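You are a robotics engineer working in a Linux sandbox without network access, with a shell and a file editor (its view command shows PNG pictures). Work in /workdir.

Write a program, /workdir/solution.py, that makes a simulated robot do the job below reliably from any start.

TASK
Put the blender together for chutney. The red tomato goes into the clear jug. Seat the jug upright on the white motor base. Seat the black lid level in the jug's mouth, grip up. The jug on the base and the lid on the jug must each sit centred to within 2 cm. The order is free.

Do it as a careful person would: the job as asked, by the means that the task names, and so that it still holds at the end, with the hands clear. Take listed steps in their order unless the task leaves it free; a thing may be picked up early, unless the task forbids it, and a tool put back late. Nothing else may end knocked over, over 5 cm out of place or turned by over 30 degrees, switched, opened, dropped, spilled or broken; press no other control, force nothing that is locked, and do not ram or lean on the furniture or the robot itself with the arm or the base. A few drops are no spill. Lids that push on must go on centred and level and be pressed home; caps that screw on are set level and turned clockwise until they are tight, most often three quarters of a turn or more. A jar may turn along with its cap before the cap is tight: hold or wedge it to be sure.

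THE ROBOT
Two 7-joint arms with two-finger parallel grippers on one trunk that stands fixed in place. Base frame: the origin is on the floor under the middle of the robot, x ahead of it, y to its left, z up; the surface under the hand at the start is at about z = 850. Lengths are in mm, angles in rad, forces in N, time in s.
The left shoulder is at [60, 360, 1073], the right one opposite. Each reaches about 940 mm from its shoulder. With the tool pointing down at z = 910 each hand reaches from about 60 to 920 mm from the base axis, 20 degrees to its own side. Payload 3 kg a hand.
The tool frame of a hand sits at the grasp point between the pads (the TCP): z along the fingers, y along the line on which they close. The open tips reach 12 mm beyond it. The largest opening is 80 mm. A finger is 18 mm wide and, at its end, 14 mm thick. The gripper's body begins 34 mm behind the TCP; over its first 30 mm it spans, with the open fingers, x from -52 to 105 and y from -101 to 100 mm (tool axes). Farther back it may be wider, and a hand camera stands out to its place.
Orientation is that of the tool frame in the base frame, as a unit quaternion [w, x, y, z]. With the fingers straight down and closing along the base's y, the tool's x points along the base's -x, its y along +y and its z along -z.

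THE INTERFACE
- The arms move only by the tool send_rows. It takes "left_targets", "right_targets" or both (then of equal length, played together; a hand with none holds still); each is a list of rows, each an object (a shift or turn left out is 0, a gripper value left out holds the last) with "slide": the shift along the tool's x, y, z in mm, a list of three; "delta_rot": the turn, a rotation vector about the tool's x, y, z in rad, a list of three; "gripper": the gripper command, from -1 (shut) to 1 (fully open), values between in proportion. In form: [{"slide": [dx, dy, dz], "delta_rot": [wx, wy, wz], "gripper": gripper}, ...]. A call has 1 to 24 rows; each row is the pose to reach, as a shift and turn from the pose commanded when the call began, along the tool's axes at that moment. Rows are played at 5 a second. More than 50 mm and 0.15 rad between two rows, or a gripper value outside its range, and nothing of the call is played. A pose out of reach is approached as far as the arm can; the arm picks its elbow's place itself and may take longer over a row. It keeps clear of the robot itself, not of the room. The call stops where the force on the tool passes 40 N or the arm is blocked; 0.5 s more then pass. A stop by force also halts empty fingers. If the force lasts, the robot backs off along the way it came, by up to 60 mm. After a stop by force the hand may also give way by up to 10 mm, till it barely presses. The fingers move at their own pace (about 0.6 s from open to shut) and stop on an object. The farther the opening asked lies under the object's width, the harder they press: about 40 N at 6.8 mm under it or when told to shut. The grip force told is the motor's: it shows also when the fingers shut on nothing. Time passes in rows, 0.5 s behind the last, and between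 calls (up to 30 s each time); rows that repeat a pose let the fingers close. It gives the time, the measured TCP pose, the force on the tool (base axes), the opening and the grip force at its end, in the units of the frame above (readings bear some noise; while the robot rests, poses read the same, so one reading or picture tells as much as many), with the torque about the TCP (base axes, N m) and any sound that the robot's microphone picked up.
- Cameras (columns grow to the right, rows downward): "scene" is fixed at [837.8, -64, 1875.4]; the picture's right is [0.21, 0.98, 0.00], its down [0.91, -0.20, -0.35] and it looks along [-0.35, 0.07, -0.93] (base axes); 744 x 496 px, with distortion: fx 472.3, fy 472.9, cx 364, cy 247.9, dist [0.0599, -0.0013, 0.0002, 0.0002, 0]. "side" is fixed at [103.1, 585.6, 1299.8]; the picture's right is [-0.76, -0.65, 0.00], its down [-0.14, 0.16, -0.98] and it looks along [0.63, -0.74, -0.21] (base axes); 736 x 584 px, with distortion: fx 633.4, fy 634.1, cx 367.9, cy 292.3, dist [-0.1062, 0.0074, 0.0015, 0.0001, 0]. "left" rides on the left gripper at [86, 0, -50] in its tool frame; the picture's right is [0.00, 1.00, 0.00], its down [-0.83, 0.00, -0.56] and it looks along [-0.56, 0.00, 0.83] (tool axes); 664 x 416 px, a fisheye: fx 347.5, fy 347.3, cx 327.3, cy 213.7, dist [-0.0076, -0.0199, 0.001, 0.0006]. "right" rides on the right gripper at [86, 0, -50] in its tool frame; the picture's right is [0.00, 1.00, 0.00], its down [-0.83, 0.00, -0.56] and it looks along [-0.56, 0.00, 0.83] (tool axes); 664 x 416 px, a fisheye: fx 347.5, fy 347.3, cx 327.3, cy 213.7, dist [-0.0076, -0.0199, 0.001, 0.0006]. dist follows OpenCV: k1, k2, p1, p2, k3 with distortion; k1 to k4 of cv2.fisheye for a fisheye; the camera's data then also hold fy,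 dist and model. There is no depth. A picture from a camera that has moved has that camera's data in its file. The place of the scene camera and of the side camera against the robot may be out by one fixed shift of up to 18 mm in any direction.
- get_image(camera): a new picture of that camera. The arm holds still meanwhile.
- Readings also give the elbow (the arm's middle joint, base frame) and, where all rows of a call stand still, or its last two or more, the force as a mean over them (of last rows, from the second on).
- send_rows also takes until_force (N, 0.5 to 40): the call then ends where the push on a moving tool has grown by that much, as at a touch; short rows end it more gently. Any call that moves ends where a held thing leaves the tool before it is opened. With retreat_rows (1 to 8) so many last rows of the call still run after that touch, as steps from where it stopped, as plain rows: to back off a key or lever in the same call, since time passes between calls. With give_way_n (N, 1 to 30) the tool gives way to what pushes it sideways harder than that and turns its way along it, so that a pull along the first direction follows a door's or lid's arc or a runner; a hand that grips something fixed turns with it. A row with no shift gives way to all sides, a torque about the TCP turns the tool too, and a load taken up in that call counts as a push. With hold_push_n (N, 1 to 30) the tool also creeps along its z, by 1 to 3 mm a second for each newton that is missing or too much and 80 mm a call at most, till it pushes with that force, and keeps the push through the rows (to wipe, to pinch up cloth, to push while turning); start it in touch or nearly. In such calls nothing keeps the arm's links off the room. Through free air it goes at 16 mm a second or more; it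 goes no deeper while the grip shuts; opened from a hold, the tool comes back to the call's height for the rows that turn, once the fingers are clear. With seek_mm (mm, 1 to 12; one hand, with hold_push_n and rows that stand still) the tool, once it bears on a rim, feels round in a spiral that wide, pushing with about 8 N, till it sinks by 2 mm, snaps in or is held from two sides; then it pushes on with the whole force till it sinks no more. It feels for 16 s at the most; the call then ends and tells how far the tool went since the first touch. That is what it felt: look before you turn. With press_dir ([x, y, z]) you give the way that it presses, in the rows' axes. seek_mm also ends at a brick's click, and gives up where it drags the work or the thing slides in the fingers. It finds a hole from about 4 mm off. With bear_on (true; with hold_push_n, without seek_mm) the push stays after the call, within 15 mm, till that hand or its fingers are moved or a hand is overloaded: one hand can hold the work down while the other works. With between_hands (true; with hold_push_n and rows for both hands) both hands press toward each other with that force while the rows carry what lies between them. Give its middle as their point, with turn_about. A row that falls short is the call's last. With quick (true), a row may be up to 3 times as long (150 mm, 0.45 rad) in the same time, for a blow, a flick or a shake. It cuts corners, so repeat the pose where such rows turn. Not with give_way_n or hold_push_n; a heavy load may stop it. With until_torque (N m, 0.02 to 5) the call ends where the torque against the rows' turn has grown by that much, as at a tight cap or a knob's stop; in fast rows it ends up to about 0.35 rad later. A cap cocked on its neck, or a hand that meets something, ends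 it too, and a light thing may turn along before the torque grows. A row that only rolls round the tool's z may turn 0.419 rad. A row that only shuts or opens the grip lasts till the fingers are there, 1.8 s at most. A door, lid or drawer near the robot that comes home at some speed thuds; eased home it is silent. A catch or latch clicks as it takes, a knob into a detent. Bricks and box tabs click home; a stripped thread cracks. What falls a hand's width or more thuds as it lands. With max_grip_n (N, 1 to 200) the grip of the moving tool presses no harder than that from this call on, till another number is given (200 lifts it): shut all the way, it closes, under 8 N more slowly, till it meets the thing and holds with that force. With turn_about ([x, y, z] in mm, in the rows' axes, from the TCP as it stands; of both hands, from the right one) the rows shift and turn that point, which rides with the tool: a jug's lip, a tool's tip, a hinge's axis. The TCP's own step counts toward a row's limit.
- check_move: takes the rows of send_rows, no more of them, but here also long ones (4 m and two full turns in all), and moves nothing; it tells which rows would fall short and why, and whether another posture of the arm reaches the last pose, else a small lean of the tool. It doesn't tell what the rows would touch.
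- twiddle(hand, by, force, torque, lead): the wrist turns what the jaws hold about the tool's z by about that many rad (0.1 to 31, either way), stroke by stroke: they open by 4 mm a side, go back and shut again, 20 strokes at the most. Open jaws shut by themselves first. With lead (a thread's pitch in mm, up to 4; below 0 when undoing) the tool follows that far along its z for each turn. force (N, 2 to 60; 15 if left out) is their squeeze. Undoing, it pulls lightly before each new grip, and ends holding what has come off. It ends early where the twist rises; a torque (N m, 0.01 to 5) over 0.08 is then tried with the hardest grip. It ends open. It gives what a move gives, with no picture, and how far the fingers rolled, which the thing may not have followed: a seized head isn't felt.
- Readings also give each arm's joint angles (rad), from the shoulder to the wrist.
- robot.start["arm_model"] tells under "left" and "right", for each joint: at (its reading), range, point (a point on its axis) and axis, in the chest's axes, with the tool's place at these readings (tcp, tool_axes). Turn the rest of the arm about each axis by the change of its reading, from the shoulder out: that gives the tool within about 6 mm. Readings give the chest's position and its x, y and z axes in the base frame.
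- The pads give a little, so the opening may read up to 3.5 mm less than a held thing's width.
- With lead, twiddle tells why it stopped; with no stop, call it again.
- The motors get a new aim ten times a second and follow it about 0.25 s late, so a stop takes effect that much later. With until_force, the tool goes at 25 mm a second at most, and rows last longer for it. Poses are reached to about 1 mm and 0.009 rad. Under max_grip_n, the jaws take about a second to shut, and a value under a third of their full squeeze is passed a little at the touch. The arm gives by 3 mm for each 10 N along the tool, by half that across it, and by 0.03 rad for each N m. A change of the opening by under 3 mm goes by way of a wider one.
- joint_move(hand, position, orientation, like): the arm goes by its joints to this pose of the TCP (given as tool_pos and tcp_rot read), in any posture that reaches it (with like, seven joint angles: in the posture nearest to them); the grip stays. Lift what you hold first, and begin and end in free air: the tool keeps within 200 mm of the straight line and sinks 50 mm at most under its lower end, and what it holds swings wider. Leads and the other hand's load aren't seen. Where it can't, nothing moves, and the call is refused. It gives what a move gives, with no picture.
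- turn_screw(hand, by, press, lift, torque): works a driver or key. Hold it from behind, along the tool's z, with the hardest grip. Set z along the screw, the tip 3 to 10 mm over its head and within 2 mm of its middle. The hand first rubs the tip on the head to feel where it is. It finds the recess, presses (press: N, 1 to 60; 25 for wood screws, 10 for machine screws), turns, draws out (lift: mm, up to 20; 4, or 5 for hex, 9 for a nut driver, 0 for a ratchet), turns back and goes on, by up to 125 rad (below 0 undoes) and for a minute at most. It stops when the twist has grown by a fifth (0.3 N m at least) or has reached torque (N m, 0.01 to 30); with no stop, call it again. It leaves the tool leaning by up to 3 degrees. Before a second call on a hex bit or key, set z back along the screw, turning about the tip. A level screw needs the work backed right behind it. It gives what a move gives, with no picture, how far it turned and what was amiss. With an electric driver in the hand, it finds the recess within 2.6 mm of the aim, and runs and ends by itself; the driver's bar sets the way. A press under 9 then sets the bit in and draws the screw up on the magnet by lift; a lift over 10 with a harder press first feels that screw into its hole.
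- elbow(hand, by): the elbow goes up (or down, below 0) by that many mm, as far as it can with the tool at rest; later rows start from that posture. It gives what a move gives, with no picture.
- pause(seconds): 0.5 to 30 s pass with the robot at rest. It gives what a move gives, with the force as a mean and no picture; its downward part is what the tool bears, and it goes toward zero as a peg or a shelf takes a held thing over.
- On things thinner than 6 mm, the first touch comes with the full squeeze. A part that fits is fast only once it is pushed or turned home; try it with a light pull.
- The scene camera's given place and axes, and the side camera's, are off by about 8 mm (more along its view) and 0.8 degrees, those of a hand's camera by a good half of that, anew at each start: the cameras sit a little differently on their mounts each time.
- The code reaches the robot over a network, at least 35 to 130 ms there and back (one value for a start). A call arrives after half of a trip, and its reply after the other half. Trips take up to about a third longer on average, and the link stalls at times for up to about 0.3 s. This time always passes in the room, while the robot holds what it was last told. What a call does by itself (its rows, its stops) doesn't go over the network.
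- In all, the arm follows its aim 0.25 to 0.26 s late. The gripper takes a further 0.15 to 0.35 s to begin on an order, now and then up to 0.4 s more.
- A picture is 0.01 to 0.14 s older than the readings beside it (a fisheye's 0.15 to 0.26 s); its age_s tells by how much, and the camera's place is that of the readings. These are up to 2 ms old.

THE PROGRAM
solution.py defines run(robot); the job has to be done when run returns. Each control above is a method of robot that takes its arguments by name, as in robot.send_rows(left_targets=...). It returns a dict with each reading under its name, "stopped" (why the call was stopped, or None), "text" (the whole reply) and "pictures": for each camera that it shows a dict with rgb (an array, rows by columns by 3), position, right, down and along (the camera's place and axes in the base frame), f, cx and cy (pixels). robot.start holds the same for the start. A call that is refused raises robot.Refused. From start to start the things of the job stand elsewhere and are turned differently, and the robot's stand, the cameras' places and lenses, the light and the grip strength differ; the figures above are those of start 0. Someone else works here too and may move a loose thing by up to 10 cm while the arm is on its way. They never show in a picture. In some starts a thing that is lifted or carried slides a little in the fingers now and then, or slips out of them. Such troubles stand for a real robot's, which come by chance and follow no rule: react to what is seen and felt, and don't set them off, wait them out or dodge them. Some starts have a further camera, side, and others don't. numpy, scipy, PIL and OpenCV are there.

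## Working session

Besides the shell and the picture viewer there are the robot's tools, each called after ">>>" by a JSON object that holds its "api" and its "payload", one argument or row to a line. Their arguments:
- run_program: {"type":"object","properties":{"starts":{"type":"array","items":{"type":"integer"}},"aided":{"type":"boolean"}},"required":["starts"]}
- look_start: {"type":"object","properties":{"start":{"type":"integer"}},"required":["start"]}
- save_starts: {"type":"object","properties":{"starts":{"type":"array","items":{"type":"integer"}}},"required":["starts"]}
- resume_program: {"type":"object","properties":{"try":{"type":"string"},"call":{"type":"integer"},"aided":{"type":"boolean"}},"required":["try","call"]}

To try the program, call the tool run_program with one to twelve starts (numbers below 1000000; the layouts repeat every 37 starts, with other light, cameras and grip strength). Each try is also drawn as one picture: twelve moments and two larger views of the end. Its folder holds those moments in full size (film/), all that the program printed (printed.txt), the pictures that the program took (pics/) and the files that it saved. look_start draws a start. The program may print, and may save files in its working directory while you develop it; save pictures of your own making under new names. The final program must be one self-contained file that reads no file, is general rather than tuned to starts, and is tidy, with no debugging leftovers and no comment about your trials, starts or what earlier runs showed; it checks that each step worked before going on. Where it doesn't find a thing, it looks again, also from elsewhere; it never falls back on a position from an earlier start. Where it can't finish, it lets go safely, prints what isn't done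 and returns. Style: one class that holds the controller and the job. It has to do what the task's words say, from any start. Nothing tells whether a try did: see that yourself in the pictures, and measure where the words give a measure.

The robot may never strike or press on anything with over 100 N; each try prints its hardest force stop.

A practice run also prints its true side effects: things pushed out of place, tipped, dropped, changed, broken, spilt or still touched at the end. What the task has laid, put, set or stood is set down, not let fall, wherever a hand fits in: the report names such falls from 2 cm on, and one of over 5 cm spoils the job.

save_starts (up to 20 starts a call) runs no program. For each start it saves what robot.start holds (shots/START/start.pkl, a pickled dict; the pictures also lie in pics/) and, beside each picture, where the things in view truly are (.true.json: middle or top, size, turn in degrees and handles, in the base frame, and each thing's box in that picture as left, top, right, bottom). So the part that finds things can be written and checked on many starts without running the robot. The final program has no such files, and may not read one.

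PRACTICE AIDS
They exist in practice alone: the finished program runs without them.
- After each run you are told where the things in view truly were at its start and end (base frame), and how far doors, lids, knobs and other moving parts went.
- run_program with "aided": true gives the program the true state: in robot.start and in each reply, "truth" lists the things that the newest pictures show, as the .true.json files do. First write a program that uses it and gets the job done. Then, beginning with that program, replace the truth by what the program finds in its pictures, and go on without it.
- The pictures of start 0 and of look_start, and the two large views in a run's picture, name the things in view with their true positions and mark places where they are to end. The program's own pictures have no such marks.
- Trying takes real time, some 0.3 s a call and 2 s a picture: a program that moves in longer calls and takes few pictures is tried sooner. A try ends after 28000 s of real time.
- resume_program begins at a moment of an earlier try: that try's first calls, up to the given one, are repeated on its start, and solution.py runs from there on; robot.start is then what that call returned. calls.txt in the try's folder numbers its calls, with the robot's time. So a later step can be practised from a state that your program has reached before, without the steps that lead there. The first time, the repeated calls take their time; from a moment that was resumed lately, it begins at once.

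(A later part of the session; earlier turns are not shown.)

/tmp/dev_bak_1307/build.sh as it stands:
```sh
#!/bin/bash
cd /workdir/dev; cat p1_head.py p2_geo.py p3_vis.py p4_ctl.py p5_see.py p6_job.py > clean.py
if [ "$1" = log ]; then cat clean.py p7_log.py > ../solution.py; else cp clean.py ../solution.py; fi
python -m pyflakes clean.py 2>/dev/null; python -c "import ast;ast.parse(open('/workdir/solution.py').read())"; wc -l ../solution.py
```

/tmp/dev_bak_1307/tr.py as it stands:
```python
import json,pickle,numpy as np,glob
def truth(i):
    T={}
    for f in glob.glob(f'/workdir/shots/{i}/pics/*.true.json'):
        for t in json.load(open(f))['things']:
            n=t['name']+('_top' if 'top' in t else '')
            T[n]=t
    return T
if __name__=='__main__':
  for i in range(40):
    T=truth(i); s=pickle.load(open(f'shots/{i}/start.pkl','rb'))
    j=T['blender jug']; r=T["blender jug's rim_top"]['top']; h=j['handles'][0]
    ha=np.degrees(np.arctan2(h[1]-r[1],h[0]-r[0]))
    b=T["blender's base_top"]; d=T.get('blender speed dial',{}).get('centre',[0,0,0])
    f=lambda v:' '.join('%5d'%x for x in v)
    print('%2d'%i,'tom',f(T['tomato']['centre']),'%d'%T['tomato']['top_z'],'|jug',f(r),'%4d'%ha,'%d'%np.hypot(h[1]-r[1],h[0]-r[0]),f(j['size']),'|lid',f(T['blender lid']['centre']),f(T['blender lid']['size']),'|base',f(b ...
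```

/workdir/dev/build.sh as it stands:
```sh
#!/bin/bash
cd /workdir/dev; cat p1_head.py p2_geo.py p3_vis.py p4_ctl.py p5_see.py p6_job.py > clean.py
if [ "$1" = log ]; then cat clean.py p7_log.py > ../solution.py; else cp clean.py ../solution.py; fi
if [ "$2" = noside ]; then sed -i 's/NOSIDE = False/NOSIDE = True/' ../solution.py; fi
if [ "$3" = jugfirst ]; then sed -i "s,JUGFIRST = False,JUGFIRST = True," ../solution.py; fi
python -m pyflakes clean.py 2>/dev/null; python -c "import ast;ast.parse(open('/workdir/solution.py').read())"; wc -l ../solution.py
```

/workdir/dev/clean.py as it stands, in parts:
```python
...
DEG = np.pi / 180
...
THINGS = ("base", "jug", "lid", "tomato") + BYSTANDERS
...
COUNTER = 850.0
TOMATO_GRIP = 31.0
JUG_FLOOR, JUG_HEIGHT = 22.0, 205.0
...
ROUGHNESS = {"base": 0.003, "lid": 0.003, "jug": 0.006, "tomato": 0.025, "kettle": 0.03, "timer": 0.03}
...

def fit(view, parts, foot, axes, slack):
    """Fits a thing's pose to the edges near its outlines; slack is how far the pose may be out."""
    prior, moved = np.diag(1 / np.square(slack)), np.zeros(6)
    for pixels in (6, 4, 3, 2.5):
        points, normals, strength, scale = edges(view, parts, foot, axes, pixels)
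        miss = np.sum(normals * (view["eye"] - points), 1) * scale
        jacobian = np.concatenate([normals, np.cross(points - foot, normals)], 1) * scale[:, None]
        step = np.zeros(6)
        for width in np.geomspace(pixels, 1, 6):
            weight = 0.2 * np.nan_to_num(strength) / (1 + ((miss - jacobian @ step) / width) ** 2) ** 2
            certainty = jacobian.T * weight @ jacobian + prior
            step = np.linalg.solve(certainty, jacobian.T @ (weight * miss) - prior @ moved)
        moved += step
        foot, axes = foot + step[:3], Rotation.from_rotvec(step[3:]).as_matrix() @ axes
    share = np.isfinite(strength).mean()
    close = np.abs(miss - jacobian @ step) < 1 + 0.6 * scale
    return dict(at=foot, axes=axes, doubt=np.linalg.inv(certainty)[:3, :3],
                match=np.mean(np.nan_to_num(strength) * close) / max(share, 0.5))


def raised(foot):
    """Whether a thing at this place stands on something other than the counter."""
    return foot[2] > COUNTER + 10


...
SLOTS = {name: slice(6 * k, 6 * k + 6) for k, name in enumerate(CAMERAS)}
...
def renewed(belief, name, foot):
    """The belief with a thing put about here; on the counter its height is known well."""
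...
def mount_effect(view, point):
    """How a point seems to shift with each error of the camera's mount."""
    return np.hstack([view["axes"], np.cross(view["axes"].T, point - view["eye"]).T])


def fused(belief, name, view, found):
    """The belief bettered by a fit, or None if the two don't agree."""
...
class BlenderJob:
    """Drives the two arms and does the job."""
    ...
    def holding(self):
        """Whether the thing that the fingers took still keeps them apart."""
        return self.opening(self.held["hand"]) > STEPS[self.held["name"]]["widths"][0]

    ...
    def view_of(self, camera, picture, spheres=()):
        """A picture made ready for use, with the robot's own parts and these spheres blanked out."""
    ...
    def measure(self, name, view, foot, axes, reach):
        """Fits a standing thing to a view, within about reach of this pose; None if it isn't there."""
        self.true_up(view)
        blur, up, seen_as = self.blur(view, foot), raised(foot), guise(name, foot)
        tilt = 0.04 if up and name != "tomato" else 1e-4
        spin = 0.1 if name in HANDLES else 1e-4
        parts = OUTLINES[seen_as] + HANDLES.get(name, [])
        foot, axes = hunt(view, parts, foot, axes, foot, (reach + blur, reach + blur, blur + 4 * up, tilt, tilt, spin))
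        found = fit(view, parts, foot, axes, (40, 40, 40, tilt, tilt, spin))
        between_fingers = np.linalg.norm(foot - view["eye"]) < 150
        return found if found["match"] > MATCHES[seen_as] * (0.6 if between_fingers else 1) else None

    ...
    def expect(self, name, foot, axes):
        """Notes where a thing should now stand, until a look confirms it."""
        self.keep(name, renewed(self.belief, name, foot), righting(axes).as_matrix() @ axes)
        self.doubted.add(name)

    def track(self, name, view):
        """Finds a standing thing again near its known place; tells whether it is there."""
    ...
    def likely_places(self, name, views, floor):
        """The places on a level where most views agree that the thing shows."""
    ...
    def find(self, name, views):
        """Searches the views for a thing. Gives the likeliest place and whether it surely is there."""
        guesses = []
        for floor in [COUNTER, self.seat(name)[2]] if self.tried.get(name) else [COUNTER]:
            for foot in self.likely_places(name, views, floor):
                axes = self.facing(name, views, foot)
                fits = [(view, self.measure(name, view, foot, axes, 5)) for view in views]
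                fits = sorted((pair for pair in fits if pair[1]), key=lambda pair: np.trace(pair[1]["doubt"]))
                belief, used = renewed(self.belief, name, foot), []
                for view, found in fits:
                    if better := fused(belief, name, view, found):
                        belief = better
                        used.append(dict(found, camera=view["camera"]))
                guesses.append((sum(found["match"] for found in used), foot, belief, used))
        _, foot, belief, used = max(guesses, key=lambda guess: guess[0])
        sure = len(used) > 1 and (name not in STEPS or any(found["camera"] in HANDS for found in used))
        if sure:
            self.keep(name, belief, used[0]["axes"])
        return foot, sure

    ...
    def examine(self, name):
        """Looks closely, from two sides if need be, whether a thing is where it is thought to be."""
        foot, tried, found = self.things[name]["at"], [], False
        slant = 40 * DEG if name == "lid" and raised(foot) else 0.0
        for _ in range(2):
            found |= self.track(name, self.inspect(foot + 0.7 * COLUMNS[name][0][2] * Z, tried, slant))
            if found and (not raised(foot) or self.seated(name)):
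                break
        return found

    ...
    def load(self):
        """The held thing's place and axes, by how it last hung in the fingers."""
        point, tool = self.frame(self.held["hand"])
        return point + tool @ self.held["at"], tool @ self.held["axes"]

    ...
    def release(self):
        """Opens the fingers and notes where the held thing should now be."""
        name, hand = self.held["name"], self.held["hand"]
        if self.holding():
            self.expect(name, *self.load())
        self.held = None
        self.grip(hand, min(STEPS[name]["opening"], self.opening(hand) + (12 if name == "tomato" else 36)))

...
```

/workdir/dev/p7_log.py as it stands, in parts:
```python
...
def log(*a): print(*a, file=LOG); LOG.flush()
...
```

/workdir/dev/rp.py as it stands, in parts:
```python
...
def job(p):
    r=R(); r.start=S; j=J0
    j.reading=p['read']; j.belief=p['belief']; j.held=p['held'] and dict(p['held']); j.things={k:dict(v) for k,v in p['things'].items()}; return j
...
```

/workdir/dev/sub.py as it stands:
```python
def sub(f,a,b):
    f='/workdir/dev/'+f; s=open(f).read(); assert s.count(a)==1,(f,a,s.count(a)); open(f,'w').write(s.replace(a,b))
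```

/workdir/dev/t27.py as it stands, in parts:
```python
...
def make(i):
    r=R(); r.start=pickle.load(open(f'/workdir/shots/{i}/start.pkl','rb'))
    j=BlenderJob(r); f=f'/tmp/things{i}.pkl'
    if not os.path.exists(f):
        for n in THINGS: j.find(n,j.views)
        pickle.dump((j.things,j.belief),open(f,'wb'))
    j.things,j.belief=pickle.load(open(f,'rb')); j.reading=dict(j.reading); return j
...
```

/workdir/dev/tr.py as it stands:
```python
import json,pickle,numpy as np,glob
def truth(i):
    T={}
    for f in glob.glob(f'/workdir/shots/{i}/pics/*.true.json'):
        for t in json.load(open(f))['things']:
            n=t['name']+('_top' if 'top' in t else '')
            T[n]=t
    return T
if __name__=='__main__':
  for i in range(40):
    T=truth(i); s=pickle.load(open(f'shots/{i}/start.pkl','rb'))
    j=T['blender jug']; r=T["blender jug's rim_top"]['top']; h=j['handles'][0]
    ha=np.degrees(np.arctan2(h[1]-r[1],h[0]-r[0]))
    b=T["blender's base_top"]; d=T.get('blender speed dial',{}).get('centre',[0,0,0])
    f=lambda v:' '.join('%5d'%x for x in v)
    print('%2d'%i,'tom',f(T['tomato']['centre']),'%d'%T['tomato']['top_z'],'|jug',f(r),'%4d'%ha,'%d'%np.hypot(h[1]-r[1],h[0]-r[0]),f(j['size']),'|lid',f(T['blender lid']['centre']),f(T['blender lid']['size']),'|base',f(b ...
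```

```bash
cd /workdir/dev; cat pv.py; cat rp.py | head -40; cat ov.py | head -40
```

```text
"""pv.py out cols width run:idx ..."""
import sys,pickle,cv2,numpy as np
out,cols,w=sys.argv[1],int(sys.argv[2]),int(sys.argv[3]); r=[]; C={}
for a in sys.argv[4:]:
    run,idx=a.split(':')
    if run not in C: C[run]=pickle.load(open(f'/workdir/runs/{run}/pics.pkl','rb'))
    for k in idx.split(','):
        im=C[run][int(k)]['pic']['rgb'][...,::-1]; im=cv2.resize(im,(w,w*416//664),interpolation=cv2.INTER_AREA if w<664 else cv2.INTER_CUBIC)
        cv2.putText(im,run+':'+k,(4,14),0,0.45,(0,255,255),1); r.append(im)
while len(r)%cols: r.append(r[0]*0)
cv2.imwrite(out,np.vstack([np.hstack(r[k:k+cols]) for k in range(0,len(r),cols)]))
import sys,pickle,glob,re
from clean import *
np.set_printoptions(suppress=True,linewidth=200,precision=1)
class R: pass
S=pickle.load(open('/workdir/shots/0/start.pkl','rb'))
def job(p):
    r=R(); r.start=S; j=J0
    j.reading=p['read']; j.belief=p['belief']; j.held=p['held'] and dict(p['held']); j.things={k:dict(v) for k,v in p['things'].items()}; return j
r=R(); r.start=S; J0=BlenderJob(r)
def truth_of(T,name):
    if name=='jug':
        a,b=np.array(T['blender jug_top']['top']),np.array(T["blender jug's rim_top"]['top']); u=unit(b-a); return a-22*u,u
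    if name=='lid': return np.array(T['blender lid']['centre'])-19*Z,T['blender lid']['tilt']
def watches(d):
    L=open(d+'/log.txt').read().split('\n'); P=pickle.load(open(d+'/pics.pkl','rb'))
    for a,b in zip(L,L[1:]):
        if b.startswith('  watch') and ' pic ' in a: k=int(a.split()[2]); yield k,P[k]
import sys,pickle; sys.path.insert(0,'dev')
from kin import *; from cam import *
s=pickle.load(open('shots/0/start.pkl','rb')); A={h:Arm(s['arm_model'][h],np.array(s['chest position'])) for h in('left','right')}
HAND=np.array([[0,y,z,r] for y in(-78,-40,0,40,78) for z,r in((-55,22),(-76,29))]+[[88,0,-51,23],[55,0,-78,13],[-42,0,-85,24],[0,0,-130,48],[0,0,-200,52],[0,0,-245,50],[-40,40,-132,36]],float)
def spheres(a,q):
    p,R,P,Ax=a.fk(q); S=[np.r_[p+R@h[:3],h[3]] for h in HAND]
    f=Ax[4]*np.sign(Ax[4]@(P[4]-P[3]))
    for c,r in((P[2],65),((P[1]+P[2])/2,65),(P[3]+35*Ax[3],62),(P[3]-35*Ax[3],62),(P[4]-330*f,62),(P[4]-230*f,60),(P[4]-110*f+45*Ax[5],48),(P[4]-110*f-45*Ax[5],48),(P[4]+50*Ax[5],58),(P[4]-50*Ax[5],58),(P[4],55)): S.append(np.r_[c,r])
    return np.array(S)
out=[]
L=[(q,h) for r,hs in(('006',{'mouth':'left','rimlift':'right','turned':'right'}),) for q in pickle.load(open(f'runs/{r}_start0/pics.pkl','rb')) if (h:=hs.get(q['name']))]
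L+=[(q,'right') for q in pickle.load(open('runs/007_start0/pics.pkl','rb')) if q['cam']=='side'][:2]
L+=[(dict(pic=s['pictures']['side'],read=s),'right')]
for q,h in L:
    p=q['pic']; S=spheres(A[h],np.array(q['read'][h+'_joint angles'])); im=cv2.resize(p['rgb'],None,fx=1.6,fy=1.6,interpolation=cv2.INTER_CUBIC)
    for k,c in enumerate(S):
        uv=project(p,c[:3])*1.6; z=(c[:3]-p['position'])@p['along']
        if z>100: cv2.circle(im,tuple(uv.round().astype(int).tolist()),int(1.6*p['f']*c[3]/z),(255,0,0) if k in(10,11) else (0,0,255) if k==12 else (255,0,255) if k==16 else (0,200,0),1)
    c=(project(p,S[13,:3])*1.6).astype(int); x0=np.clip(c[0]-220,0,im.shape[1]-520); y0=np.clip(c[1]-240,0,im.shape[0]-440); out.append(im[y0:y0+440,x0:x0+520])
cv2.imwrite('viz/a.png',np.vstack([np.hstack(out[:3]),np.hstack(out[3:6])])[...,::-1])
```

```bash
cd /workdir/runs; grep -n -A34 "^PLAN tomato" 033_start13/log.txt | sed -n 36,84p | cut -c1-150; echo; grep -A70 "^DROP lid" 033_start10/log.txt | grep -v "joint\|send_" | cut -c1-150 | head -40
```

```text
--
120:PLAN tomato right cost 1.4 [ 0. 15.  0.] -> [ 0. 50.  0.] 0.3s
121-    #70 joint r t152 [ 635.6  -25.2 1305.5] [ 0.2 14.8 -0. ] F[0.3, 0.9, 0.2] op79.9  
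122-    #71 pic 22 right
123-  track lid right True m1.00 [ 589.5 -272.1  850.1] tilt[ 0. -0.] ERR [1.5 0.9 0.1] truetilt 0
124-  track tomato right True m0.59 [645.2 -25.  850.1] tilt[-0.  0.] ERR [-1.8 -1.  -5.9] [-0.  0.]
125-    #72 send_ r t154 [ 642.9  -24.2 1268.2] [ 0.  15.3 -0. ] F[-0.1, -0.7, 0.5] op79.9  
126-    #73 send_ r t158 [646.1 -26.5 944.7] [ 0.  15.1 -0. ] F[0.1, -0.2, -0.5] op79.9  
127-    #74 pic 23 right
128-  track lid right False m0.48 
129-  track tomato right False m0.48 
130-SETBACK the tomato is no longer where it was
131-    #75 send_ r t163 [ 646.4  -25.8 1239.8] [ 0.  15.1 -0. ] F[-0.2, -0.3, -0.9] op79.9  
132-    #76 send_ r t165 [ 646.7  -26.2 1285.3] [ 0.  15.1 -0. ] F[-0.1, 0.9, -0.6] op79.9  
133-    #77 joint r t167 [ 601.1    0.5 1331.7] [-30.2  34.9  -0.1] F[-0.3, -0.3, -1.0] op79.9  
134-    #78 pic 24 right
135-  track tomato right True m0.61 [645.7 -24.4 850.1] tilt[-0.  0.] ERR [-1.3 -0.4 -5.9] [-0.  0.]
136:PLAN tomato right cost 1.4 [345.  15.   0.] -> [345.  50.   0.] 0.3s
137-    #79 joint r t169 [ 635.7  -21.7 1306.3] [-14.7  15.1  -0. ] F[-0.3, 0.8, -0.1] op79.9  
138-    #80 pic 25 right
139-  track lid right True m1.00 [ 589.4 -271.9  850.1] tilt[-0. -0.] ERR [1.4 1.1 0.1] truetilt 0
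140-  track tomato right True m0.59 [645.8 -24.1 850.1] tilt[-0.  0.] ERR [-1.2 -0.1 -5.9] [-0.  0.]
141-    #81 send_ r t171 [ 645.2  -24.8 1267. ] [-15.4  15.   -0.1] F[0.3, 0.5, 1.0] op79.9  
142-    #82 send_ r t174 [646.8 -23.5 947.1] [-15.1  14.8  -0. ] F[0.1, -0.1, 0.4] op79.9  
143-    #83 pic 26 right
144-  track lid right False m0.60 
145-  track tomato right False m0.45 
146-SETBACK the tomato is no longer where it was
147-    #84 send_ r t179 [ 644.4  -22.  1236.7] [-15.   14.8  -0. ] F[0.1, 0.2, -0.3] op79.9  
148-    #85 send_ r t182 [ 646.4  -25.6 1286.6] [-15.   14.8  -0. ] F[0.6, 0.4, -0.2] op79.9  
149-    #86 joint r t183 [ 601.8    1.9 1331.1] [-30.1  34.8  -0. ] F[-0.3, 0.4, 0.1] op79.9  
150-    #87 pic 27 right
151-  track tomato right True m0.62 [646.  -23.8 850.1] tilt[-0.  0.] ERR [-1.   0.2 -5.9] [-0.  0.]
152:PLAN tomato right cost 1.4 [345.  15.   0.] -> [345.  50.   0.] 0.2s
153-    #88 joint r t185 [ 635.4  -20.9 1306. ] [-15.   14.9  -0.1] F[-0.8, 1.1, 0.0] op79.9  
154-    #89 pic 28 right
155-  track lid right True m1.00 [ 589.3 -271.9  850.1] tilt[ 0. -0.] ERR [1.3 1.1 0.1] truetilt 0
156-  track tomato right True m0.59 [646.1 -23.7 850.1] tilt[-0.  0.] ERR [-0.9  0.3 -5.9] [-0.  0.]
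157-    #90 send_ r t187 [ 648.2  -24.4 1265.7] [-15.1  15.3   0.1] F[-0.2, 0.3, -0.4] op79.9  
158-    #91 send_ r t191 [644.1 -22.  948.7] [-15.2  14.8  -0.2] F[1.2, 0.3, -0.1] op79.9  
159-    #92 pic 29 right
160-  track lid right False m0.63 
161-  track tomato right False m0.42 
162-SETBACK the tomato is no longer where it was
163-    #93 send_ r t196 [ 642.2  -24.1 1238.3] [-15.1  14.8  -0.2] F[-0.1, -0.3, 0.2] op79.9  
164-    #94 send_ r t198 [ 645.7  -21.8 1285.5] [-15.2  14.8  -0.2] F[-0.2, -0.3, -0.1] op79.9  
165-    #95 joint r t199 [ 602.3    1.9 1331.5] [-30.   34.7   0. ] F[-0.1, 0.4, 0.7] op79.9  
166-    #96 pic 30 right
167-  track tomato right True m0.62 [646.2 -23.5 850.1] tilt[-0.  0.] ERR [-0.8  0.5 -5.9] [-0.  0.]

DROP lid [ 839.8 -217.9 1232.4]
SETBACK the lid slipped out of the fingers
    #117 pic 35 right
  track jug right False m0.45 
    #119 pic 36 right
  track jug right False m0.48 
  find jug 2 views (array([622., 350., 850.]), False) 2.7s 
    #121 pic 37 scene
    #122 pic 38 right
    #123 pic 39 left
    #124 pic 40 side
  find jug 6 views (array([ 850. , -214. ,  999.9]), True) 7.4s [ 853.1 -213.1  999.5] tilt[-0.7  0.7] ERR [ 0.1 -1.1 -0.5] [-0.7  0.7]
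    #126 pic 41 right
  track jug right False m0.45 
    #128 pic 42 right
  track jug right False m0.48 
    #130 pic 43 right
  find jug 6 views (array([ 856. , -214. ,  999.9]), True) 7.7s [ 853.1 -213.1  999.5] tilt[-0.8  0.9] ERR [ 0.1 -1.1 -0.5] [-0.8  0.9]
    #132 pic 44 right
  track jug right False m0.44 
    #134 pic 45 right
  track jug right False m0.47 
    #137 pic 46 left
  find jug 6 views (array([742., 350., 850.]), False) 7.7s 
    #139 pic 47 left
  find jug 6 views (array([742., 344., 850.]), False) 7.7s 
    #142 pic 48 right
  find jug 6 views (array([742., 344., 850.]), False) 7.5s 
    #145 pic 49 left
  find jug 6 views (array([ 856. , -214. ,  999.9]), False) 7.7s 
    #147 pic 50 left
  find jug 6 views (array([ 850. , -208. ,  999.9]), False) 7.8s 
    #150 pic 51 right
  find jug 6 views (array([ 850. , -208. ,  999.9]), False) 7.1s 
END t 351.5 ['jug', 'lid']
```

```bash
cd /workdir/dev; python pv.py /workdir/viz/d.png 3 520 033_start13:6,22,23 033_start10:35,36,40
```

```text
(no output)
```

View /workdir/viz/d.png

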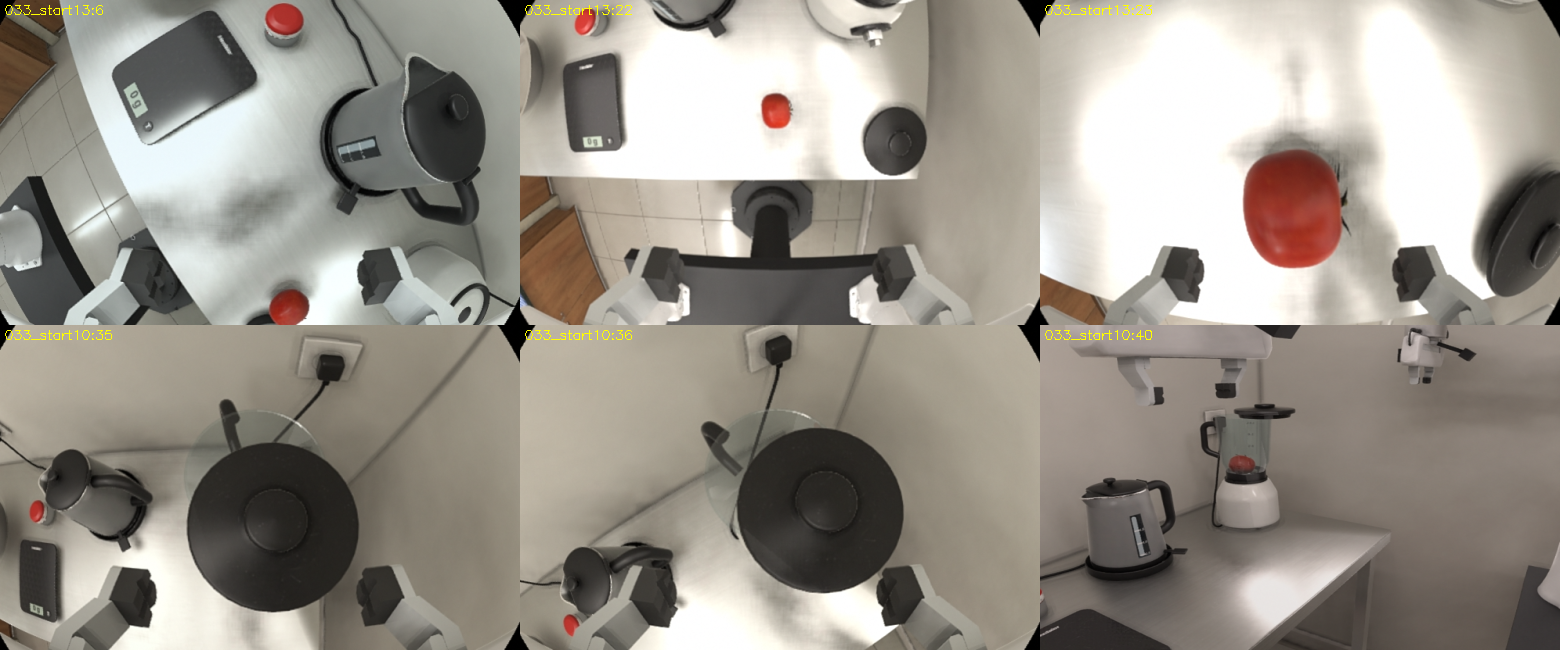

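```bash
cd /workdir/dev; export OMP_NUM_THREADS=1; python3 - <<'E'
from sub import sub
sub('p3_vis.py','''def fit(view, parts, foot, axes, slack):
    """Fits a thing's pose to the edges near its outlines; slack is how far the pose may be out."""
    prior, moved = np.diag(1 / np.square(slack)), np.zeros(6)
    for pixels in (6, 4, 3, 2.5):
''','''def fit(view, parts, foot, axes, slack, lumps=0.0):
    """Fits a thing's pose to the edges near its outlines; the pose may be out by slack, the shape by lumps."""
    prior, moved = np.diag(1 / np.square(slack)), np.zeros(6)
    give = lumps * view["f"] / np.linalg.norm(foot - view["eye"])
    for pixels in give + np.array([6, 4, 3, 2.5]):
''')
sub('p3_vis.py','np.geomspace(pixels, 1, 6)','np.geomspace(pixels, 1 + give, 6)')
sub('p3_vis.py','< 1 + 0.6 * scale','< 1 + give + 0.6 * scale')
sub('p5_see.py','(40, 40, 40, tilt, tilt, spin))','(40, 40, 40, tilt, tilt, spin), TOMATO_LUMPS * (name == "tomato"))')
sub('p1_head.py','TOMATO_GRIP = 31.0','TOMATO_GRIP, TOMATO_LUMPS = 31.0, 2.5')
sub('p5_see.py','''        slant = 40 * DEG if name == "lid" and raised(foot) else 0.0
        for _ in range(2):
''','''        for slant in (40 * DEG if name == "lid" and raised(foot) else 0.0, 45 * DEG):
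''')
E
./build.sh log
cat > t30.py <<'E'
"""tomato tracking on logged pics: t30.py run ..."""
import sys,pickle,glob,re
import clean
from rp import *
_f=clean.fit; LAST={}
def f2(*a): LAST['f']=_f(*a); return LAST['f']
clean.fit=f2
_fu=clean.fused
def fu2(belief,name,view,found):
    (state, doubt), mount, place = belief, SLOTS[view["camera"]], SLOTS[name]
    effect = np.zeros((3, len(state)))
    effect[:, place], effect[:, mount] = np.eye(3), mount_effect(view, found["at"])
    miss = found["at"] - state[place] - effect[:, mount] @ (state[mount] - view["mount"])
    sight = found["at"] - view["eye"]
    rough = max(ROUGHNESS[name], 0.015 * raised(state[place]))
    noise = found["doubt"] + rough ** 2 * (np.outer(sight, sight) + 130 ** 2 * np.eye(3))
    LAST['chi']=miss@np.linalg.inv(effect @ doubt @ effect.T + noise)@miss
    return _fu(belief,name,view,found)
clean.fused=fu2
if __name__=='__main__':
  for d in sorted(sum([glob.glob(f'/workdir/runs/{a}') for a in sys.argv[1:]],[])):
    L=open(d+'/log.txt').read().split('\n'); P=pickle.load(open(d+'/pics.pkl','rb')); k=None; out=[]
    for l in L:
        if ' pic ' in l: k=int(l.split()[2])
        if l.startswith('  track tomato'):
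            p=P[k]; j=job(p); v=j.view_of(p['cam'],p['pic']); LAST['chi']=-1
            ok=j.track('tomato',v); t=p['truth'].get('tomato')
            e=np.linalg.norm((j.things['tomato']['at']-t['centre'])[:2]) if t else -1
            out.append(f"{k}:{l.split()[3][0]}{l.split()[4][1:]}>{'T' if ok else 'F'}{LAST['f']['match']:.2f}/x{LAST['chi']:.0f}/e{e:.0f}")
    print(d.split('/')[-1],' '.join(out[:16]),flush=True)
E
python t30.py '033_start*'
```

```text
1241 ../solution.py
033_start0 0:T0.98>T1.00/x2/e4 1:T0.82>T0.99/x2/e4 2:T0.76>T0.71/x1/e5 5:F0.01>F0.01/x-1/e107 6:F0.00>F0.01/x-1/e107 7:T1.00>T1.00/x0/e3 8:T1.00>T1.00/x0/e2 9:T1.00>T1.00/x0/e2 10:T1.00>T1.00/x0/e2 11:T1.00>T1.00/x0/e2 15:T0.99>T0.99/x1/e3 30:T0.92>T0.96/x2/e2
033_start10 0:T1.00>T1.00/x2/e6 1:T0.89>T0.92/x1/e6 2:T0.78>T0.68/x0/e6 5:F0.01>F0.01/x-1/e198 6:F0.01>F0.01/x-1/e198 7:T1.00>T1.00/x1/e2 8:T1.00>T1.00/x2/e1 9:T0.97>T1.00/x2/e1 13:T1.00>T1.00/x1/e2 28:T0.99>T0.99/x2/e1
033_start13 0:T1.00>T1.00/x2/e1 1:T0.86>T0.91/x1/e2 2:T0.69>T0.61/x0/e2 5:F0.01>F0.01/x-1/e235 6:F0.01>F0.01/x-1/e235 21:T0.59>T0.86/x3/e2 22:T0.59>T0.81/x0/e2 23:F0.48>T0.73/x6/e3 24:T0.61>T0.86/x2/e1 25:T0.59>T0.83/x1/e1 26:F0.45>T0.71/x7/e2 27:T0.62>T0.86/x1/e1 28:T0.59>T0.84/x0/e1 29:F0.42>T0.76/x8/e1 30:T0.62>T0.86/x1/e1 31:T0.58>T0.81/x0/e1
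033_start18 0:T1.00>T1.00/x2/e8 1:T0.90>T0.94/x2/e8 2:T0.63>T0.57/x1/e8 5:F0.01>F0.01/x-1/e152 6:F0.01>F0.01/x-1/e152 7:T1.00>T1.00/x0/e1 8:T1.00>T1.00/x2/e2 9:T0.86>T0.80/x2/e1 13:T1.00>T1.00/x1/e0 28:T1.00>T1.00/x2/e1
033_start2 0:T1.00>T1.00/x1/e5 1:T0.94>T0.95/x2/e3 2:T0.70>T0.78/x1/e3 4:T1.00>T1.00/x0/e3 5:T1.00>T1.00/x1/e3 6:T0.88>T0.90/x1/e3 7:T0.74>T0.78/x1/e3 11:T1.00>T1.00/x0/e1 25:T1.00>T1.00/x1/e1
033_start21 0:T1.00>T1.00/x3/e5 1:T0.90>T0.96/x3/e3 2:T0.62>T0.57/x1/e3 4:T1.00>T1.00/x1/e2 5:T1.00>T1.00/x1/e2 6:T0.87>T0.98/x2/e2 7:T0.60>T0.54/x1/e2 11:T1.00>T1.00/x0/e4 25:T1.00>T1.00/x1/e1
033_start3 0:T1.00>T1.00/x2/e3 1:T0.81>T0.88/x2/e2 2:T0.62>T0.55/x2/e2 5:F0.01>F0.01/x-1/e169 6:F0.01>F0.01/x-1/e169 21:F0.00>F0.00/x-1/e357 22:F0.01>F0.01/x-1/e357 23:T1.00>T1.00/x1/e1
033_start4 0:T1.00>T1.00/x3/e6 1:T0.97>T0.98/x4/e5 2:T0.67>T0.71/x2/e6 4:T1.00>T1.00/x2/e3 5:T0.88>T1.00/x3/e3 6:T0.75>T0.91/x3/e4 7:T0.60>T0.55/x2/e4 11:T1.00>T1.00/x0/e1 25:T1.00>T1.00/x1/e1
033_start6 0:T1.00>T1.00/x1/e4 1:T0.91>T0.92/x2/e5 2:T0.69>T0.62/x2/e6 5:F0.01>F0.01/x-1/e231 6:F0.01>F0.02/x-1/e231 21:F0.01>F0.01/x-1/e282 22:F0.01>F0.01/x-1/e282 23:T0.98>T1.00/x1/e1
033_start8 0:T1.00>T1.00/x2/e7 1:T0.97>T0.97/x2/e7 2:T0.75>T0.74/x0/e7 4:T1.00>T1.00/x17/e13 5:T0.89>T1.00/x17/e11 6:T0.81>T0.93/x10/e10 7:T0.63>T0.71/x6/e8 11:T1.00>T1.00/x0/e1 27:T1.00>T1.00/x1/e1
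```

```bash
cd /workdir/dev; export OMP_NUM_THREADS=1; python3 - <<'E'
from sub import sub
sub('p6_job.py','''        """Opens the fingers and notes where the held thing should now be."""
        name, hand = self.held["name"], self.held["hand"]
        if self.holding():
            self.expect(name, *self.load())
''','''        """Opens the fingers and notes where the held thing should now be, on its seat or on the counter."""
        name, hand, (foot, axes) = self.held["name"], self.held["hand"], self.load()
        if not self.holding():
            seat = self.seat(name)
            foot[2] = seat[2] if np.linalg.norm((foot - seat)[:2]) < 70 else COUNTER
        self.expect(name, foot, axes)
''')
E
./build.sh log; ls ../shots | wc -l
cat > t31.py <<'E'
"""first search for the tomato: scores of the guesses"""
import sys,pickle,time,os,multiprocessing as mp
from clean import *
from tr import truth
np.set_printoptions(suppress=True,linewidth=200,precision=0)
class R: pass
def work(i):
    s=f'{i}:'
    for side in (1,0):
        r=R(); r.start=pickle.load(open(f'/workdir/shots/{i}/start.pkl','rb'))
        if not side: r.start['pictures'].pop('side',None)
        j=BlenderJob(r)
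        for n in ('base','jug','lid'): j.find(n,j.views)
        t=np.array(truth(i)['tomato']['centre']); name='tomato'; s+=' |'
        for foot in j.likely_places(name,j.views,COUNTER):
            fits=[(v,j.measure(name,v,foot,UPRIGHT,5)) for v in j.views]
            fits=sorted((p for p in fits if p[1]),key=lambda p:np.trace(p[1]['doubt']))
            b,used=renewed(j.belief,name,foot),[]
            for v,f in fits:
                if better:=fused(b,name,v,f): b=better; used.append(f['match'])
            e=np.linalg.norm((b[0][SLOTS[name]]-t)[:2])
            if used or e<30: s+=f" {'TOM' if e<30 else 'x'}{len(used)}/{sum(used):.1f}"+(f'e{e:.0f}' if e<30 else '')
    return s
if __name__=='__main__':
    cv2.setNumThreads(1)
    with mp.Pool(2) as p:
        print('  '.join(p.imap(work,sorted(int(a) for a in os.listdir('/workdir/shots')))))
E
time python t31.py
```

```text
1243 ../solution.py
80
0: | TOM4/3.8e3 x3/2.6 x1/1.0 | TOM3/2.8e3 x3/2.6  1: | TOM4/3.6e5 x4/3.2 | TOM3/2.6e6 x3/2.6  2: | TOM4/3.9e5 x3/2.6 x1/0.6 | TOM3/2.9e6 x3/2.6 x1/0.6  3: | TOM4/3.9e3 x4/3.2 | TOM3/2.9e3 x3/2.6  4: | TOM4/3.9e7 x3/2.3 x2/1.7 | TOM3/2.9e7 x3/2.6  5: | TOM4/3.9e4 x2/1.6 | TOM3/2.9e4 x2/1.6  6: | TOM4/3.9e3 x3/2.3 x1/0.7 | TOM3/3.0e4 x2/1.6  7: | TOM4/4.0e2 x2/1.6 | TOM3/3.0e3 x2/1.6 x1/0.6  8: | TOM4/3.9e8 x3/2.6 x3/2.6 | TOM3/2.9e9 x3/2.6 x1/0.7  9: | TOM4/3.9e2 x2/1.6 x1/0.7 | TOM3/3.0e3 x2/1.6 x1/0.6  10: | TOM4/3.8e6 x2/1.6 x2/1.6 | TOM3/2.8e8 x2/1.6 x2/1.6  11: | TOM4/3.9e3 x3/2.7 x1/0.6 | TOM3/3.0e4 x3/2.6 x1/0.6  12: | TOM4/3.8e5 x2/1.6 x2/1.6 | TOM3/2.9e5 x2/1.6  13: | TOM4/3.9e2 x2/2.0 | TOM3/3.0e2 x2/2.0  14: | TOM4/3.9e5 x3/2.5 TOM1/0.6e7 | TOM3/3.0e5 x3/2.5  15: | TOM4/3.9e6 x2/1.3 x1/0.6 | TOM3/3.0e7 x2/1.6 x1/0.6  16: | TOM4/4.0e4 x4/3.2 x1/0.6 | TOM3/3.0e6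 x3/2.6 x1/0.6  17: | TOM4/3.9e4 x3/2.5 x1/0.6 | TOM3/2.9e4 x3/2.5 x1/0.6  18: | TOM4/3.9e9 x1/0.8 x2/1.5 | TOM3/3.0e10 x1/0.9  19: | TOM4/4.0e5 x3/2.2 x1/0.7 | TOM3/3.0e6 x2/1.6 x1/0.7  20: | TOM4/3.7e8 x3/2.6 x1/1.0 | TOM3/2.8e7 x3/2.6 x1/0.6  21: | TOM4/3.9e5 x4/3.2 | TOM3/2.9e4 x3/2.6  22: | TOM4/3.9e3 x3/2.2 x1/0.6 | TOM3/2.9e4 x2/1.6  23: | TOM4/3.8e2 x1/0.8 x1/0.6 | TOM3/2.9e2 x3/2.7  24: | TOM4/3.9e2 x2/1.6 | TOM3/3.0e3 x2/1.6  25: | TOM4/3.9e4 x2/1.6 | TOM3/3.0e5 x2/1.6 x1/0.6  26: | TOM4/3.8e4 x4/3.2 x2/1.6 | TOM3/2.9e5 x3/2.6 x1/0.6  27: | TOM4/4.0e4 x3/2.3 x2/1.7 | TOM3/3.0e5 x2/1.6  28: | TOM4/3.9e4 x4/3.2 x1/1.0 | TOM3/2.9e3 x3/2.6  29: | TOM4/4.0e6 x1/0.7 x1/0.7 | TOM3/3.0e7 x3/2.6  30: | TOM4/3.8e7 x1/1.0 | TOM3/2.9e7 x1/1.0  31: | TOM4/3.8e5 x3/2.6 | TOM3/2.8e4 x3/2.6 x1/0.6  32: | TOM4/4.0e5 x4/3.3 x1/0.6 | TOM3/3.0e5 x3/2.7 x1/0.6  33: | TOM4/4.0e11 x2/1.6 | TOM3/3.0e11 x2/1.6  34: | TOM4/3.9e2 x3/2.6 x1/1.0 | TOM3/3.0e1 x3/2.6  35: | TOM4/3.9e4 x3/2.6 | TOM3/2.9e4 x3/2.6 x1/0.6  36: | TOM4/4.0e6 x2/1.6 | TOM3/3.0e8 x2/1.8  37: | TOM4/3.7e3 x3/2.6 | TOM3/2.8e2 x3/2.6  38: | TOM4/3.7e5 x4/3.2 x2/1.7 | TOM3/2.7e5 x3/2.6 x2/2.0  39: | TOM4/4.0e9 x4/3.2 x1/0.6 | TOM3/3.0e11 x3/2.6 x1/0.6  40: | TOM4/3.9e3 x4/3.2 | TOM3/3.0e4 x3/2.6  41: | TOM4/3.9e3 x3/2.7 x3/2.7 | TOM3/2.9e4 x2/2.0  42: | TOM4/4.0e5 x2/1.6 | TOM3/3.0e4 x2/1.6  43: | TOM4/3.9e5 x4/3.2 | TOM3/3.0e6 x3/2.6  44: | TOM4/3.9e2 x2/1.6 | TOM3/2.9e3 x2/1.6  45: | TOM4/3.8e4 x3/2.6 | TOM3/2.9e4 x3/2.6  46: | TOM4/3.9e6 x2/1.5 | TOM3/3.0e7 x2/1.5 x1/0.6  47: | TOM4/3.9e3 x2/1.6 | TOM3/3.0e3 x2/1.6  48: | TOM4/3.9e4 x4/3.2 TOM1/1.0e4 | TOM3/3.0e3 x3/2.6  49: | TOM4/3.9e5 x3/2.2 x1/0.7 | TOM3/3.0e6 x1/1.0  50: | TOM4/4.0e1 x2/1.6 x1/0.6 | TOM3/3.0e1 x2/1.6 x1/0.6  51: | TOM4/3.9e7 x3/2.6 x1/0.6 | TOM3/2.9e8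 x3/2.6  52: | TOM4/3.9e5 x2/1.5 x2/1.6 | TOM3/3.0e7 x2/1.5  53: | TOM4/3.9e3 x2/1.7 | TOM3/3.0e4 x2/1.6  55: | TOM4/4.0e3 x1/0.9 | TOM3/3.0e3 x1/0.9  64: | TOM4/4.0e2 x1/0.9 | TOM3/3.0e2 x2/1.8  71: | TOM4/3.9e5 x3/2.6 x1/0.6 | TOM3/2.9e5 x3/2.6  73: | TOM4/4.0e2 x2/1.7 x2/1.7 | TOM3/3.0e2 x2/2.0  108: | TOM4/3.8e6 x3/2.6 | TOM3/3.0e5 x3/2.6  145: | TOM4/3.8e11 x3/2.1 x1/1.0 | TOM3/2.8e12 x2/1.6 x2/1.5  1001: | TOM4/4.0e3 x1/0.8 TOM1/1.0e4 | TOM3/3.0e4 x3/2.6  2002: | TOM4/4.0e1 x2/1.7 | TOM3/3.0e2 x2/1.6  3003: | TOM4/3.9e7 x4/3.4 | TOM3/3.0e7 x3/2.6  5005: | TOM4/4.0e10 x3/2.6 x1/0.6 | TOM3/3.0e10 x3/2.6 x1/0.6  7777: | TOM4/4.0e6 x3/2.5 x1/0.6 | TOM3/3.0e6 x3/2.4 x1/0.7  10010: | TOM4/3.7e6 x3/2.1 x1/1.0 | TOM3/2.8e7 x2/1.6  20021: | TOM4/4.0e3 x2/1.6 x1/0.6 | TOM3/3.0e3 x2/1.6 x1/0.7  33333: | TOM4/3.9e2 x1/0.6 x1/0.6 | TOM3/3.0e1 x2/1.6 x1/0.6  50052: | TOM4/4.0e4 x2/1.6 x1/0.7 | TOM3/3.0e4 x2/1.6  77777: | TOM4/3.9e5 x2/1.6 | TOM3/3.0e7 x2/1.6  100003: | TOM4/3.9e4 x2/1.6 | TOM3/2.9e4 x2/1.6  123456: | TOM4/3.9e9 x4/3.3 x1/1.0 | TOM3/3.0e9 x3/2.6 x1/0.6  250001: | TOM4/3.9e4 x2/1.6 x2/1.5 | TOM3/2.9e4 x2/1.6  400004: | TOM4/3.9e5 x1/0.7 x1/0.7 | TOM3/3.0e6 x1/1.0 x1/0.7  555555: | TOM4/3.7e7 x3/2.6 x1/0.6 | TOM3/2.8e6 x3/2.6  654321: | TOM4/3.9e6 x3/2.5 x3/2.6 | TOM3/3.0e6 x3/2.6 x3/2.5  777001: | TOM4/3.7e4 x3/2.6 | TOM3/2.7e4 x3/2.6  888888: | TOM4/3.9e4 x4/3.1 x1/0.6 | TOM3/2.9e3 x3/2.6 x1/0.6  900009: | TOM4/3.9e8 x2/1.6 x1/0.6 | TOM3/3.0e9 x2/1.7 x1/0.6  999999: | TOM4/3.9e6 x2/1.6 | TOM3/2.9e6 x1/1.0
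real	6m56.749s
user	13m42.080s
sys	0m0.878s
```

```bash
cd /workdir/dev; export OMP_NUM_THREADS=1; python3 - <<'E'
from sub import sub
sub('p5_see.py','''        found = fit(view, parts, foot, axes, (40, 40, 40, tilt, tilt, spin), TOMATO_LUMPS * (name == "tomato"))
''','''        # A tomato may lie any way up, but so loose a fit also takes in the timer's red top.
        lumps = TOMATO_LUMPS if name == "tomato" and "timer" in self.things else 0
        found = fit(view, parts, foot, axes, (40, 40, 40, tilt, tilt, spin), lumps)
''')
sub('p5_see.py','''                guesses.append((sum(found["match"] for found in used), foot, belief, used))
''','''                if "timer" in self.things and np.linalg.norm(belief[0][SLOTS[name]] - self.things["timer"]["at"]) < 45:
                    used = []
                guesses.append((sum(found["match"] for found in used), foot, belief, used))
''')
E
./build.sh log
cat > t32.py <<'E'
"""second search for the tomato with the timer known: scores of the guesses"""
import sys,pickle,time,os,multiprocessing as mp
from clean import *
from tr import truth
np.set_printoptions(suppress=True,linewidth=200,precision=0)
class R: pass
def work(i):
    s=f'{i}:'
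    r=R(); r.start=pickle.load(open(f'/workdir/shots/{i}/start.pkl','rb'))
    if i%2: r.start['pictures'].pop('side',None)
    j=BlenderJob(r)
    for n in THINGS:
        if not j.find(n,j.views)[1]: s+=' MISS '+n
    t=np.array(truth(i)['tomato']['centre']); name='tomato'
    for foot in j.likely_places(name,j.views,COUNTER):
        fits=[(v,j.measure(name,v,foot,UPRIGHT,5)) for v in j.views]
        fits=sorted((p for p in fits if p[1]),key=lambda p:np.trace(p[1]['doubt']))
        b,used=renewed(j.belief,name,foot),[]
        for v,f in fits:
            if better:=fused(b,name,v,f): b=better; used.append(f['match'])
        at=b[0][SLOTS[name]]; e=np.linalg.norm((at-t)[:2]); d=np.linalg.norm(at-j.things['timer']['at']) if 'timer' in j.things else 999
        if used or e<30: s+=f" {'TOM' if e<30 else f'timer{d:.0f}:' if d<45 else f'x{at[:2]}d{d:.0f}:'}{len(used)}/{sum(used):.1f}"
    return s
if __name__=='__main__':
    cv2.setNumThreads(1)
    with mp.Pool(2) as p:
        print('  '.join(p.imap(work,[int(a) for a in sys.argv[1:]])))
E
time python t32.py 0 1 4 8 10 12 18 23 26 27 30 36 38 41 52 73 145 654321 250001 400004
```

```text
1247 ../solution.py
0: TOM4/3.8 timer13:3/2.6 timer24:1/1.0  1: TOM3/2.6 timer14:3/2.6  4: TOM4/3.9 timer13:3/2.2 timer24:1/1.0  8: TOM4/3.9 timer18:3/2.6 timer17:3/2.6  10: TOM4/3.8 timer12:2/1.6 timer13:2/1.6  12: TOM4/3.8 timer20:2/1.6 timer40:1/0.6  18: TOM4/3.9 timer34:1/1.0  23: TOM3/2.9 timer15:3/2.7  26: TOM4/3.8 timer9:4/3.2 timer21:2/1.6  27: TOM3/3.0 timer11:2/1.6  30: TOM4/3.8 timer24:2/1.6  36: TOM4/4.0 timer35:1/1.0  38: TOM4/3.7 timer11:4/3.2 timer23:2/1.7  41: TOM3/2.9 timer14:2/2.0  52: TOM4/4.0 timer27:2/1.5 TOM1/1.0  73: MISS lid TOM3/3.0 timer16:2/2.0  145: MISS base TOM3/2.8 timer11:2/1.6 timer32:2/1.5  654321: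 TOM3/3.0 timer15:3/2.6 timer16:3/2.6  250001: TOM3/2.9 timer25:2/1.5 timer36:1/1.0  400004: MISS base TOM4/3.9 timer26:1/0.7 timer28:1/0.7
real	1m26.863s
user	2m48.479s
sys	0m0.253s
```

```bash
cd /workdir/dev; sed -i 's/self.things\["timer"\]\["at"\]) < 45:/self.things["timer"]["at"]) < 50:/' p5_see.py; ./build.sh log; cat x3.py >> ../solution.py
```

```text
1247 ../solution.py
```

>>> {"api": "run_program", "payload": {
  "starts": [10,13],
  "aided": true
}}

```text
start 10: the program ran to its end; ended at 521 s after 239 calls; force stops 0; side effects: none; picture: runs/034_start10/film.png
truly, at the start (base frame, mm): tomato middle [700.0, 215.0, 876.0]; blender jug top [575.0, -77.0, 872.0], turned 0.0 degrees; blender jug middle [600.0, -77.0, 953.0], turned 0.0 degrees; blender's base top [853.0, -212.0, 1000.0], turned 102.0 degrees; blender lid middle [559.0, -294.0, 869.0], turned 0.0 degrees; blender jug's rim top [575.0, -77.0, 1055.0], turned 90.0 degrees
truly, at the end (base frame, mm): tomato middle [848.0, -192.0, 1054.0]; blender jug top [853.0, -212.0, 1022.0], turned 20.0 degrees; blender jug middle [877.0, -204.0, 1103.0], turned 20.0 degrees; blender's base top [853.0, -212.0, 1000.0], turned 102.0 degrees; blender lid middle [800.0, -220.0, 1225.0], turned 0.0 degrees; blender jug's rim top [853.0, -212.0, 1205.0], turned 110.0 degrees
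truly, parts that move: kettle lid turns from 0 (shut) to 82 (open) degrees: -0 at the start, -0 to -0 on the way, -0 at the end; kettle switch turns from 0 (shut) to 14 (open) degrees: 0 at the start, 0 to 0 on the way, 0 at the end; kitchen scale tare button slides from 0 (shut) to 2 (open) mm: -0 at the start, -0 to -0 on the way, -0 at the end; timer dial turns from 0 (shut) to 355 (open) degrees: 0 at the start, 0 to 0 on the way, 0 at the end; blender drive turns from 0 (shut) to 180 (open) degrees: 0 at the start, 0 to 0 on the way, 0 at the end; blender speed dial turns from 0 (shut) to 120 (open) degrees: 0 at the start, 0 to 0 on the way, 0 at the end
drop tomato leg 3 [ 611.   14. 1083.]
Setback: the tomato slipped out of the fingers.
Setback: the lid slipped out of the fingers.
Setback: the lid is no longer where it was.
Setback: the lid slid in the fingers.
Setback: the lid slid in the fingers.
drop lid leg 3 [ 835. -214. 1234.]
Setback: the lid slipped out of the fingers.
The jug is nowhere to be seen standing.
Not done: the jug is not seen in its place with the base.
Not done: the lid is not seen in its place with the jug.

start 13: the program ran to its end; ended at 317 s after 163 calls; force stops 0; side effects: none; picture: runs/034_start13/film.png
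truly, at the start (base frame, mm): tomato middle [715.0, 200.0, 876.0]; blender jug top [578.0, -81.0, 872.0], turned 0.0 degrees; blender jug middle [603.0, -81.0, 953.0], turned 0.0 degrees; blender's base top [875.0, -165.0, 1000.0], turned 13.0 degrees; blender lid middle [588.0, -273.0, 869.0], turned -66.0 degrees; blender jug's rim top [578.0, -81.0, 1055.0], turned 90.0 degrees
truly, at the end (base frame, mm): tomato middle [878.0, -144.0, 1053.0]; blender jug top [874.0, -165.0, 1022.0], turned 20.0 degrees; blender jug middle [898.0, -157.0, 1103.0], turned 20.0 degrees; blender's base top [875.0, -165.0, 1000.0], turned 13.0 degrees; blender lid middle [876.0, -164.0, 1212.0], turned 24.0 degrees; blender jug's rim top [874.0, -165.0, 1205.0], turned 110.0 degrees
truly, parts that move: kettle lid turns from 0 (shut) to 82 (open) degrees: -0 at the start, -0 to -0 on the way, -0 at the end; kettle switch turns from 0 (shut) to 14 (open) degrees: 0 at the start, 0 to 0 on the way, 0 at the end; kitchen scale tare button slides from 0 (shut) to 2 (open) mm: -0 at the start, -0 to -0 on the way, -0 at the end; timer dial turns from 0 (shut) to 355 (open) degrees: 0 at the start, 0 to 0 on the way, 0 at the end; blender drive turns from 0 (shut) to 180 (open) degrees: -0 at the start, -0 to -0 on the way, -0 at the end; blender speed dial turns from 0 (shut) to 120 (open) degrees: 0 at the start, 0 to 0 on the way, 0 at the end
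drop tomato leg 3 [ 622.    8. 1081.]
Setback: the tomato slipped out of the fingers.
drop lid leg 1 [ 588. -271. 1012.]
Setback: the lid slipped out of the fingers.
The blender is put together.
```

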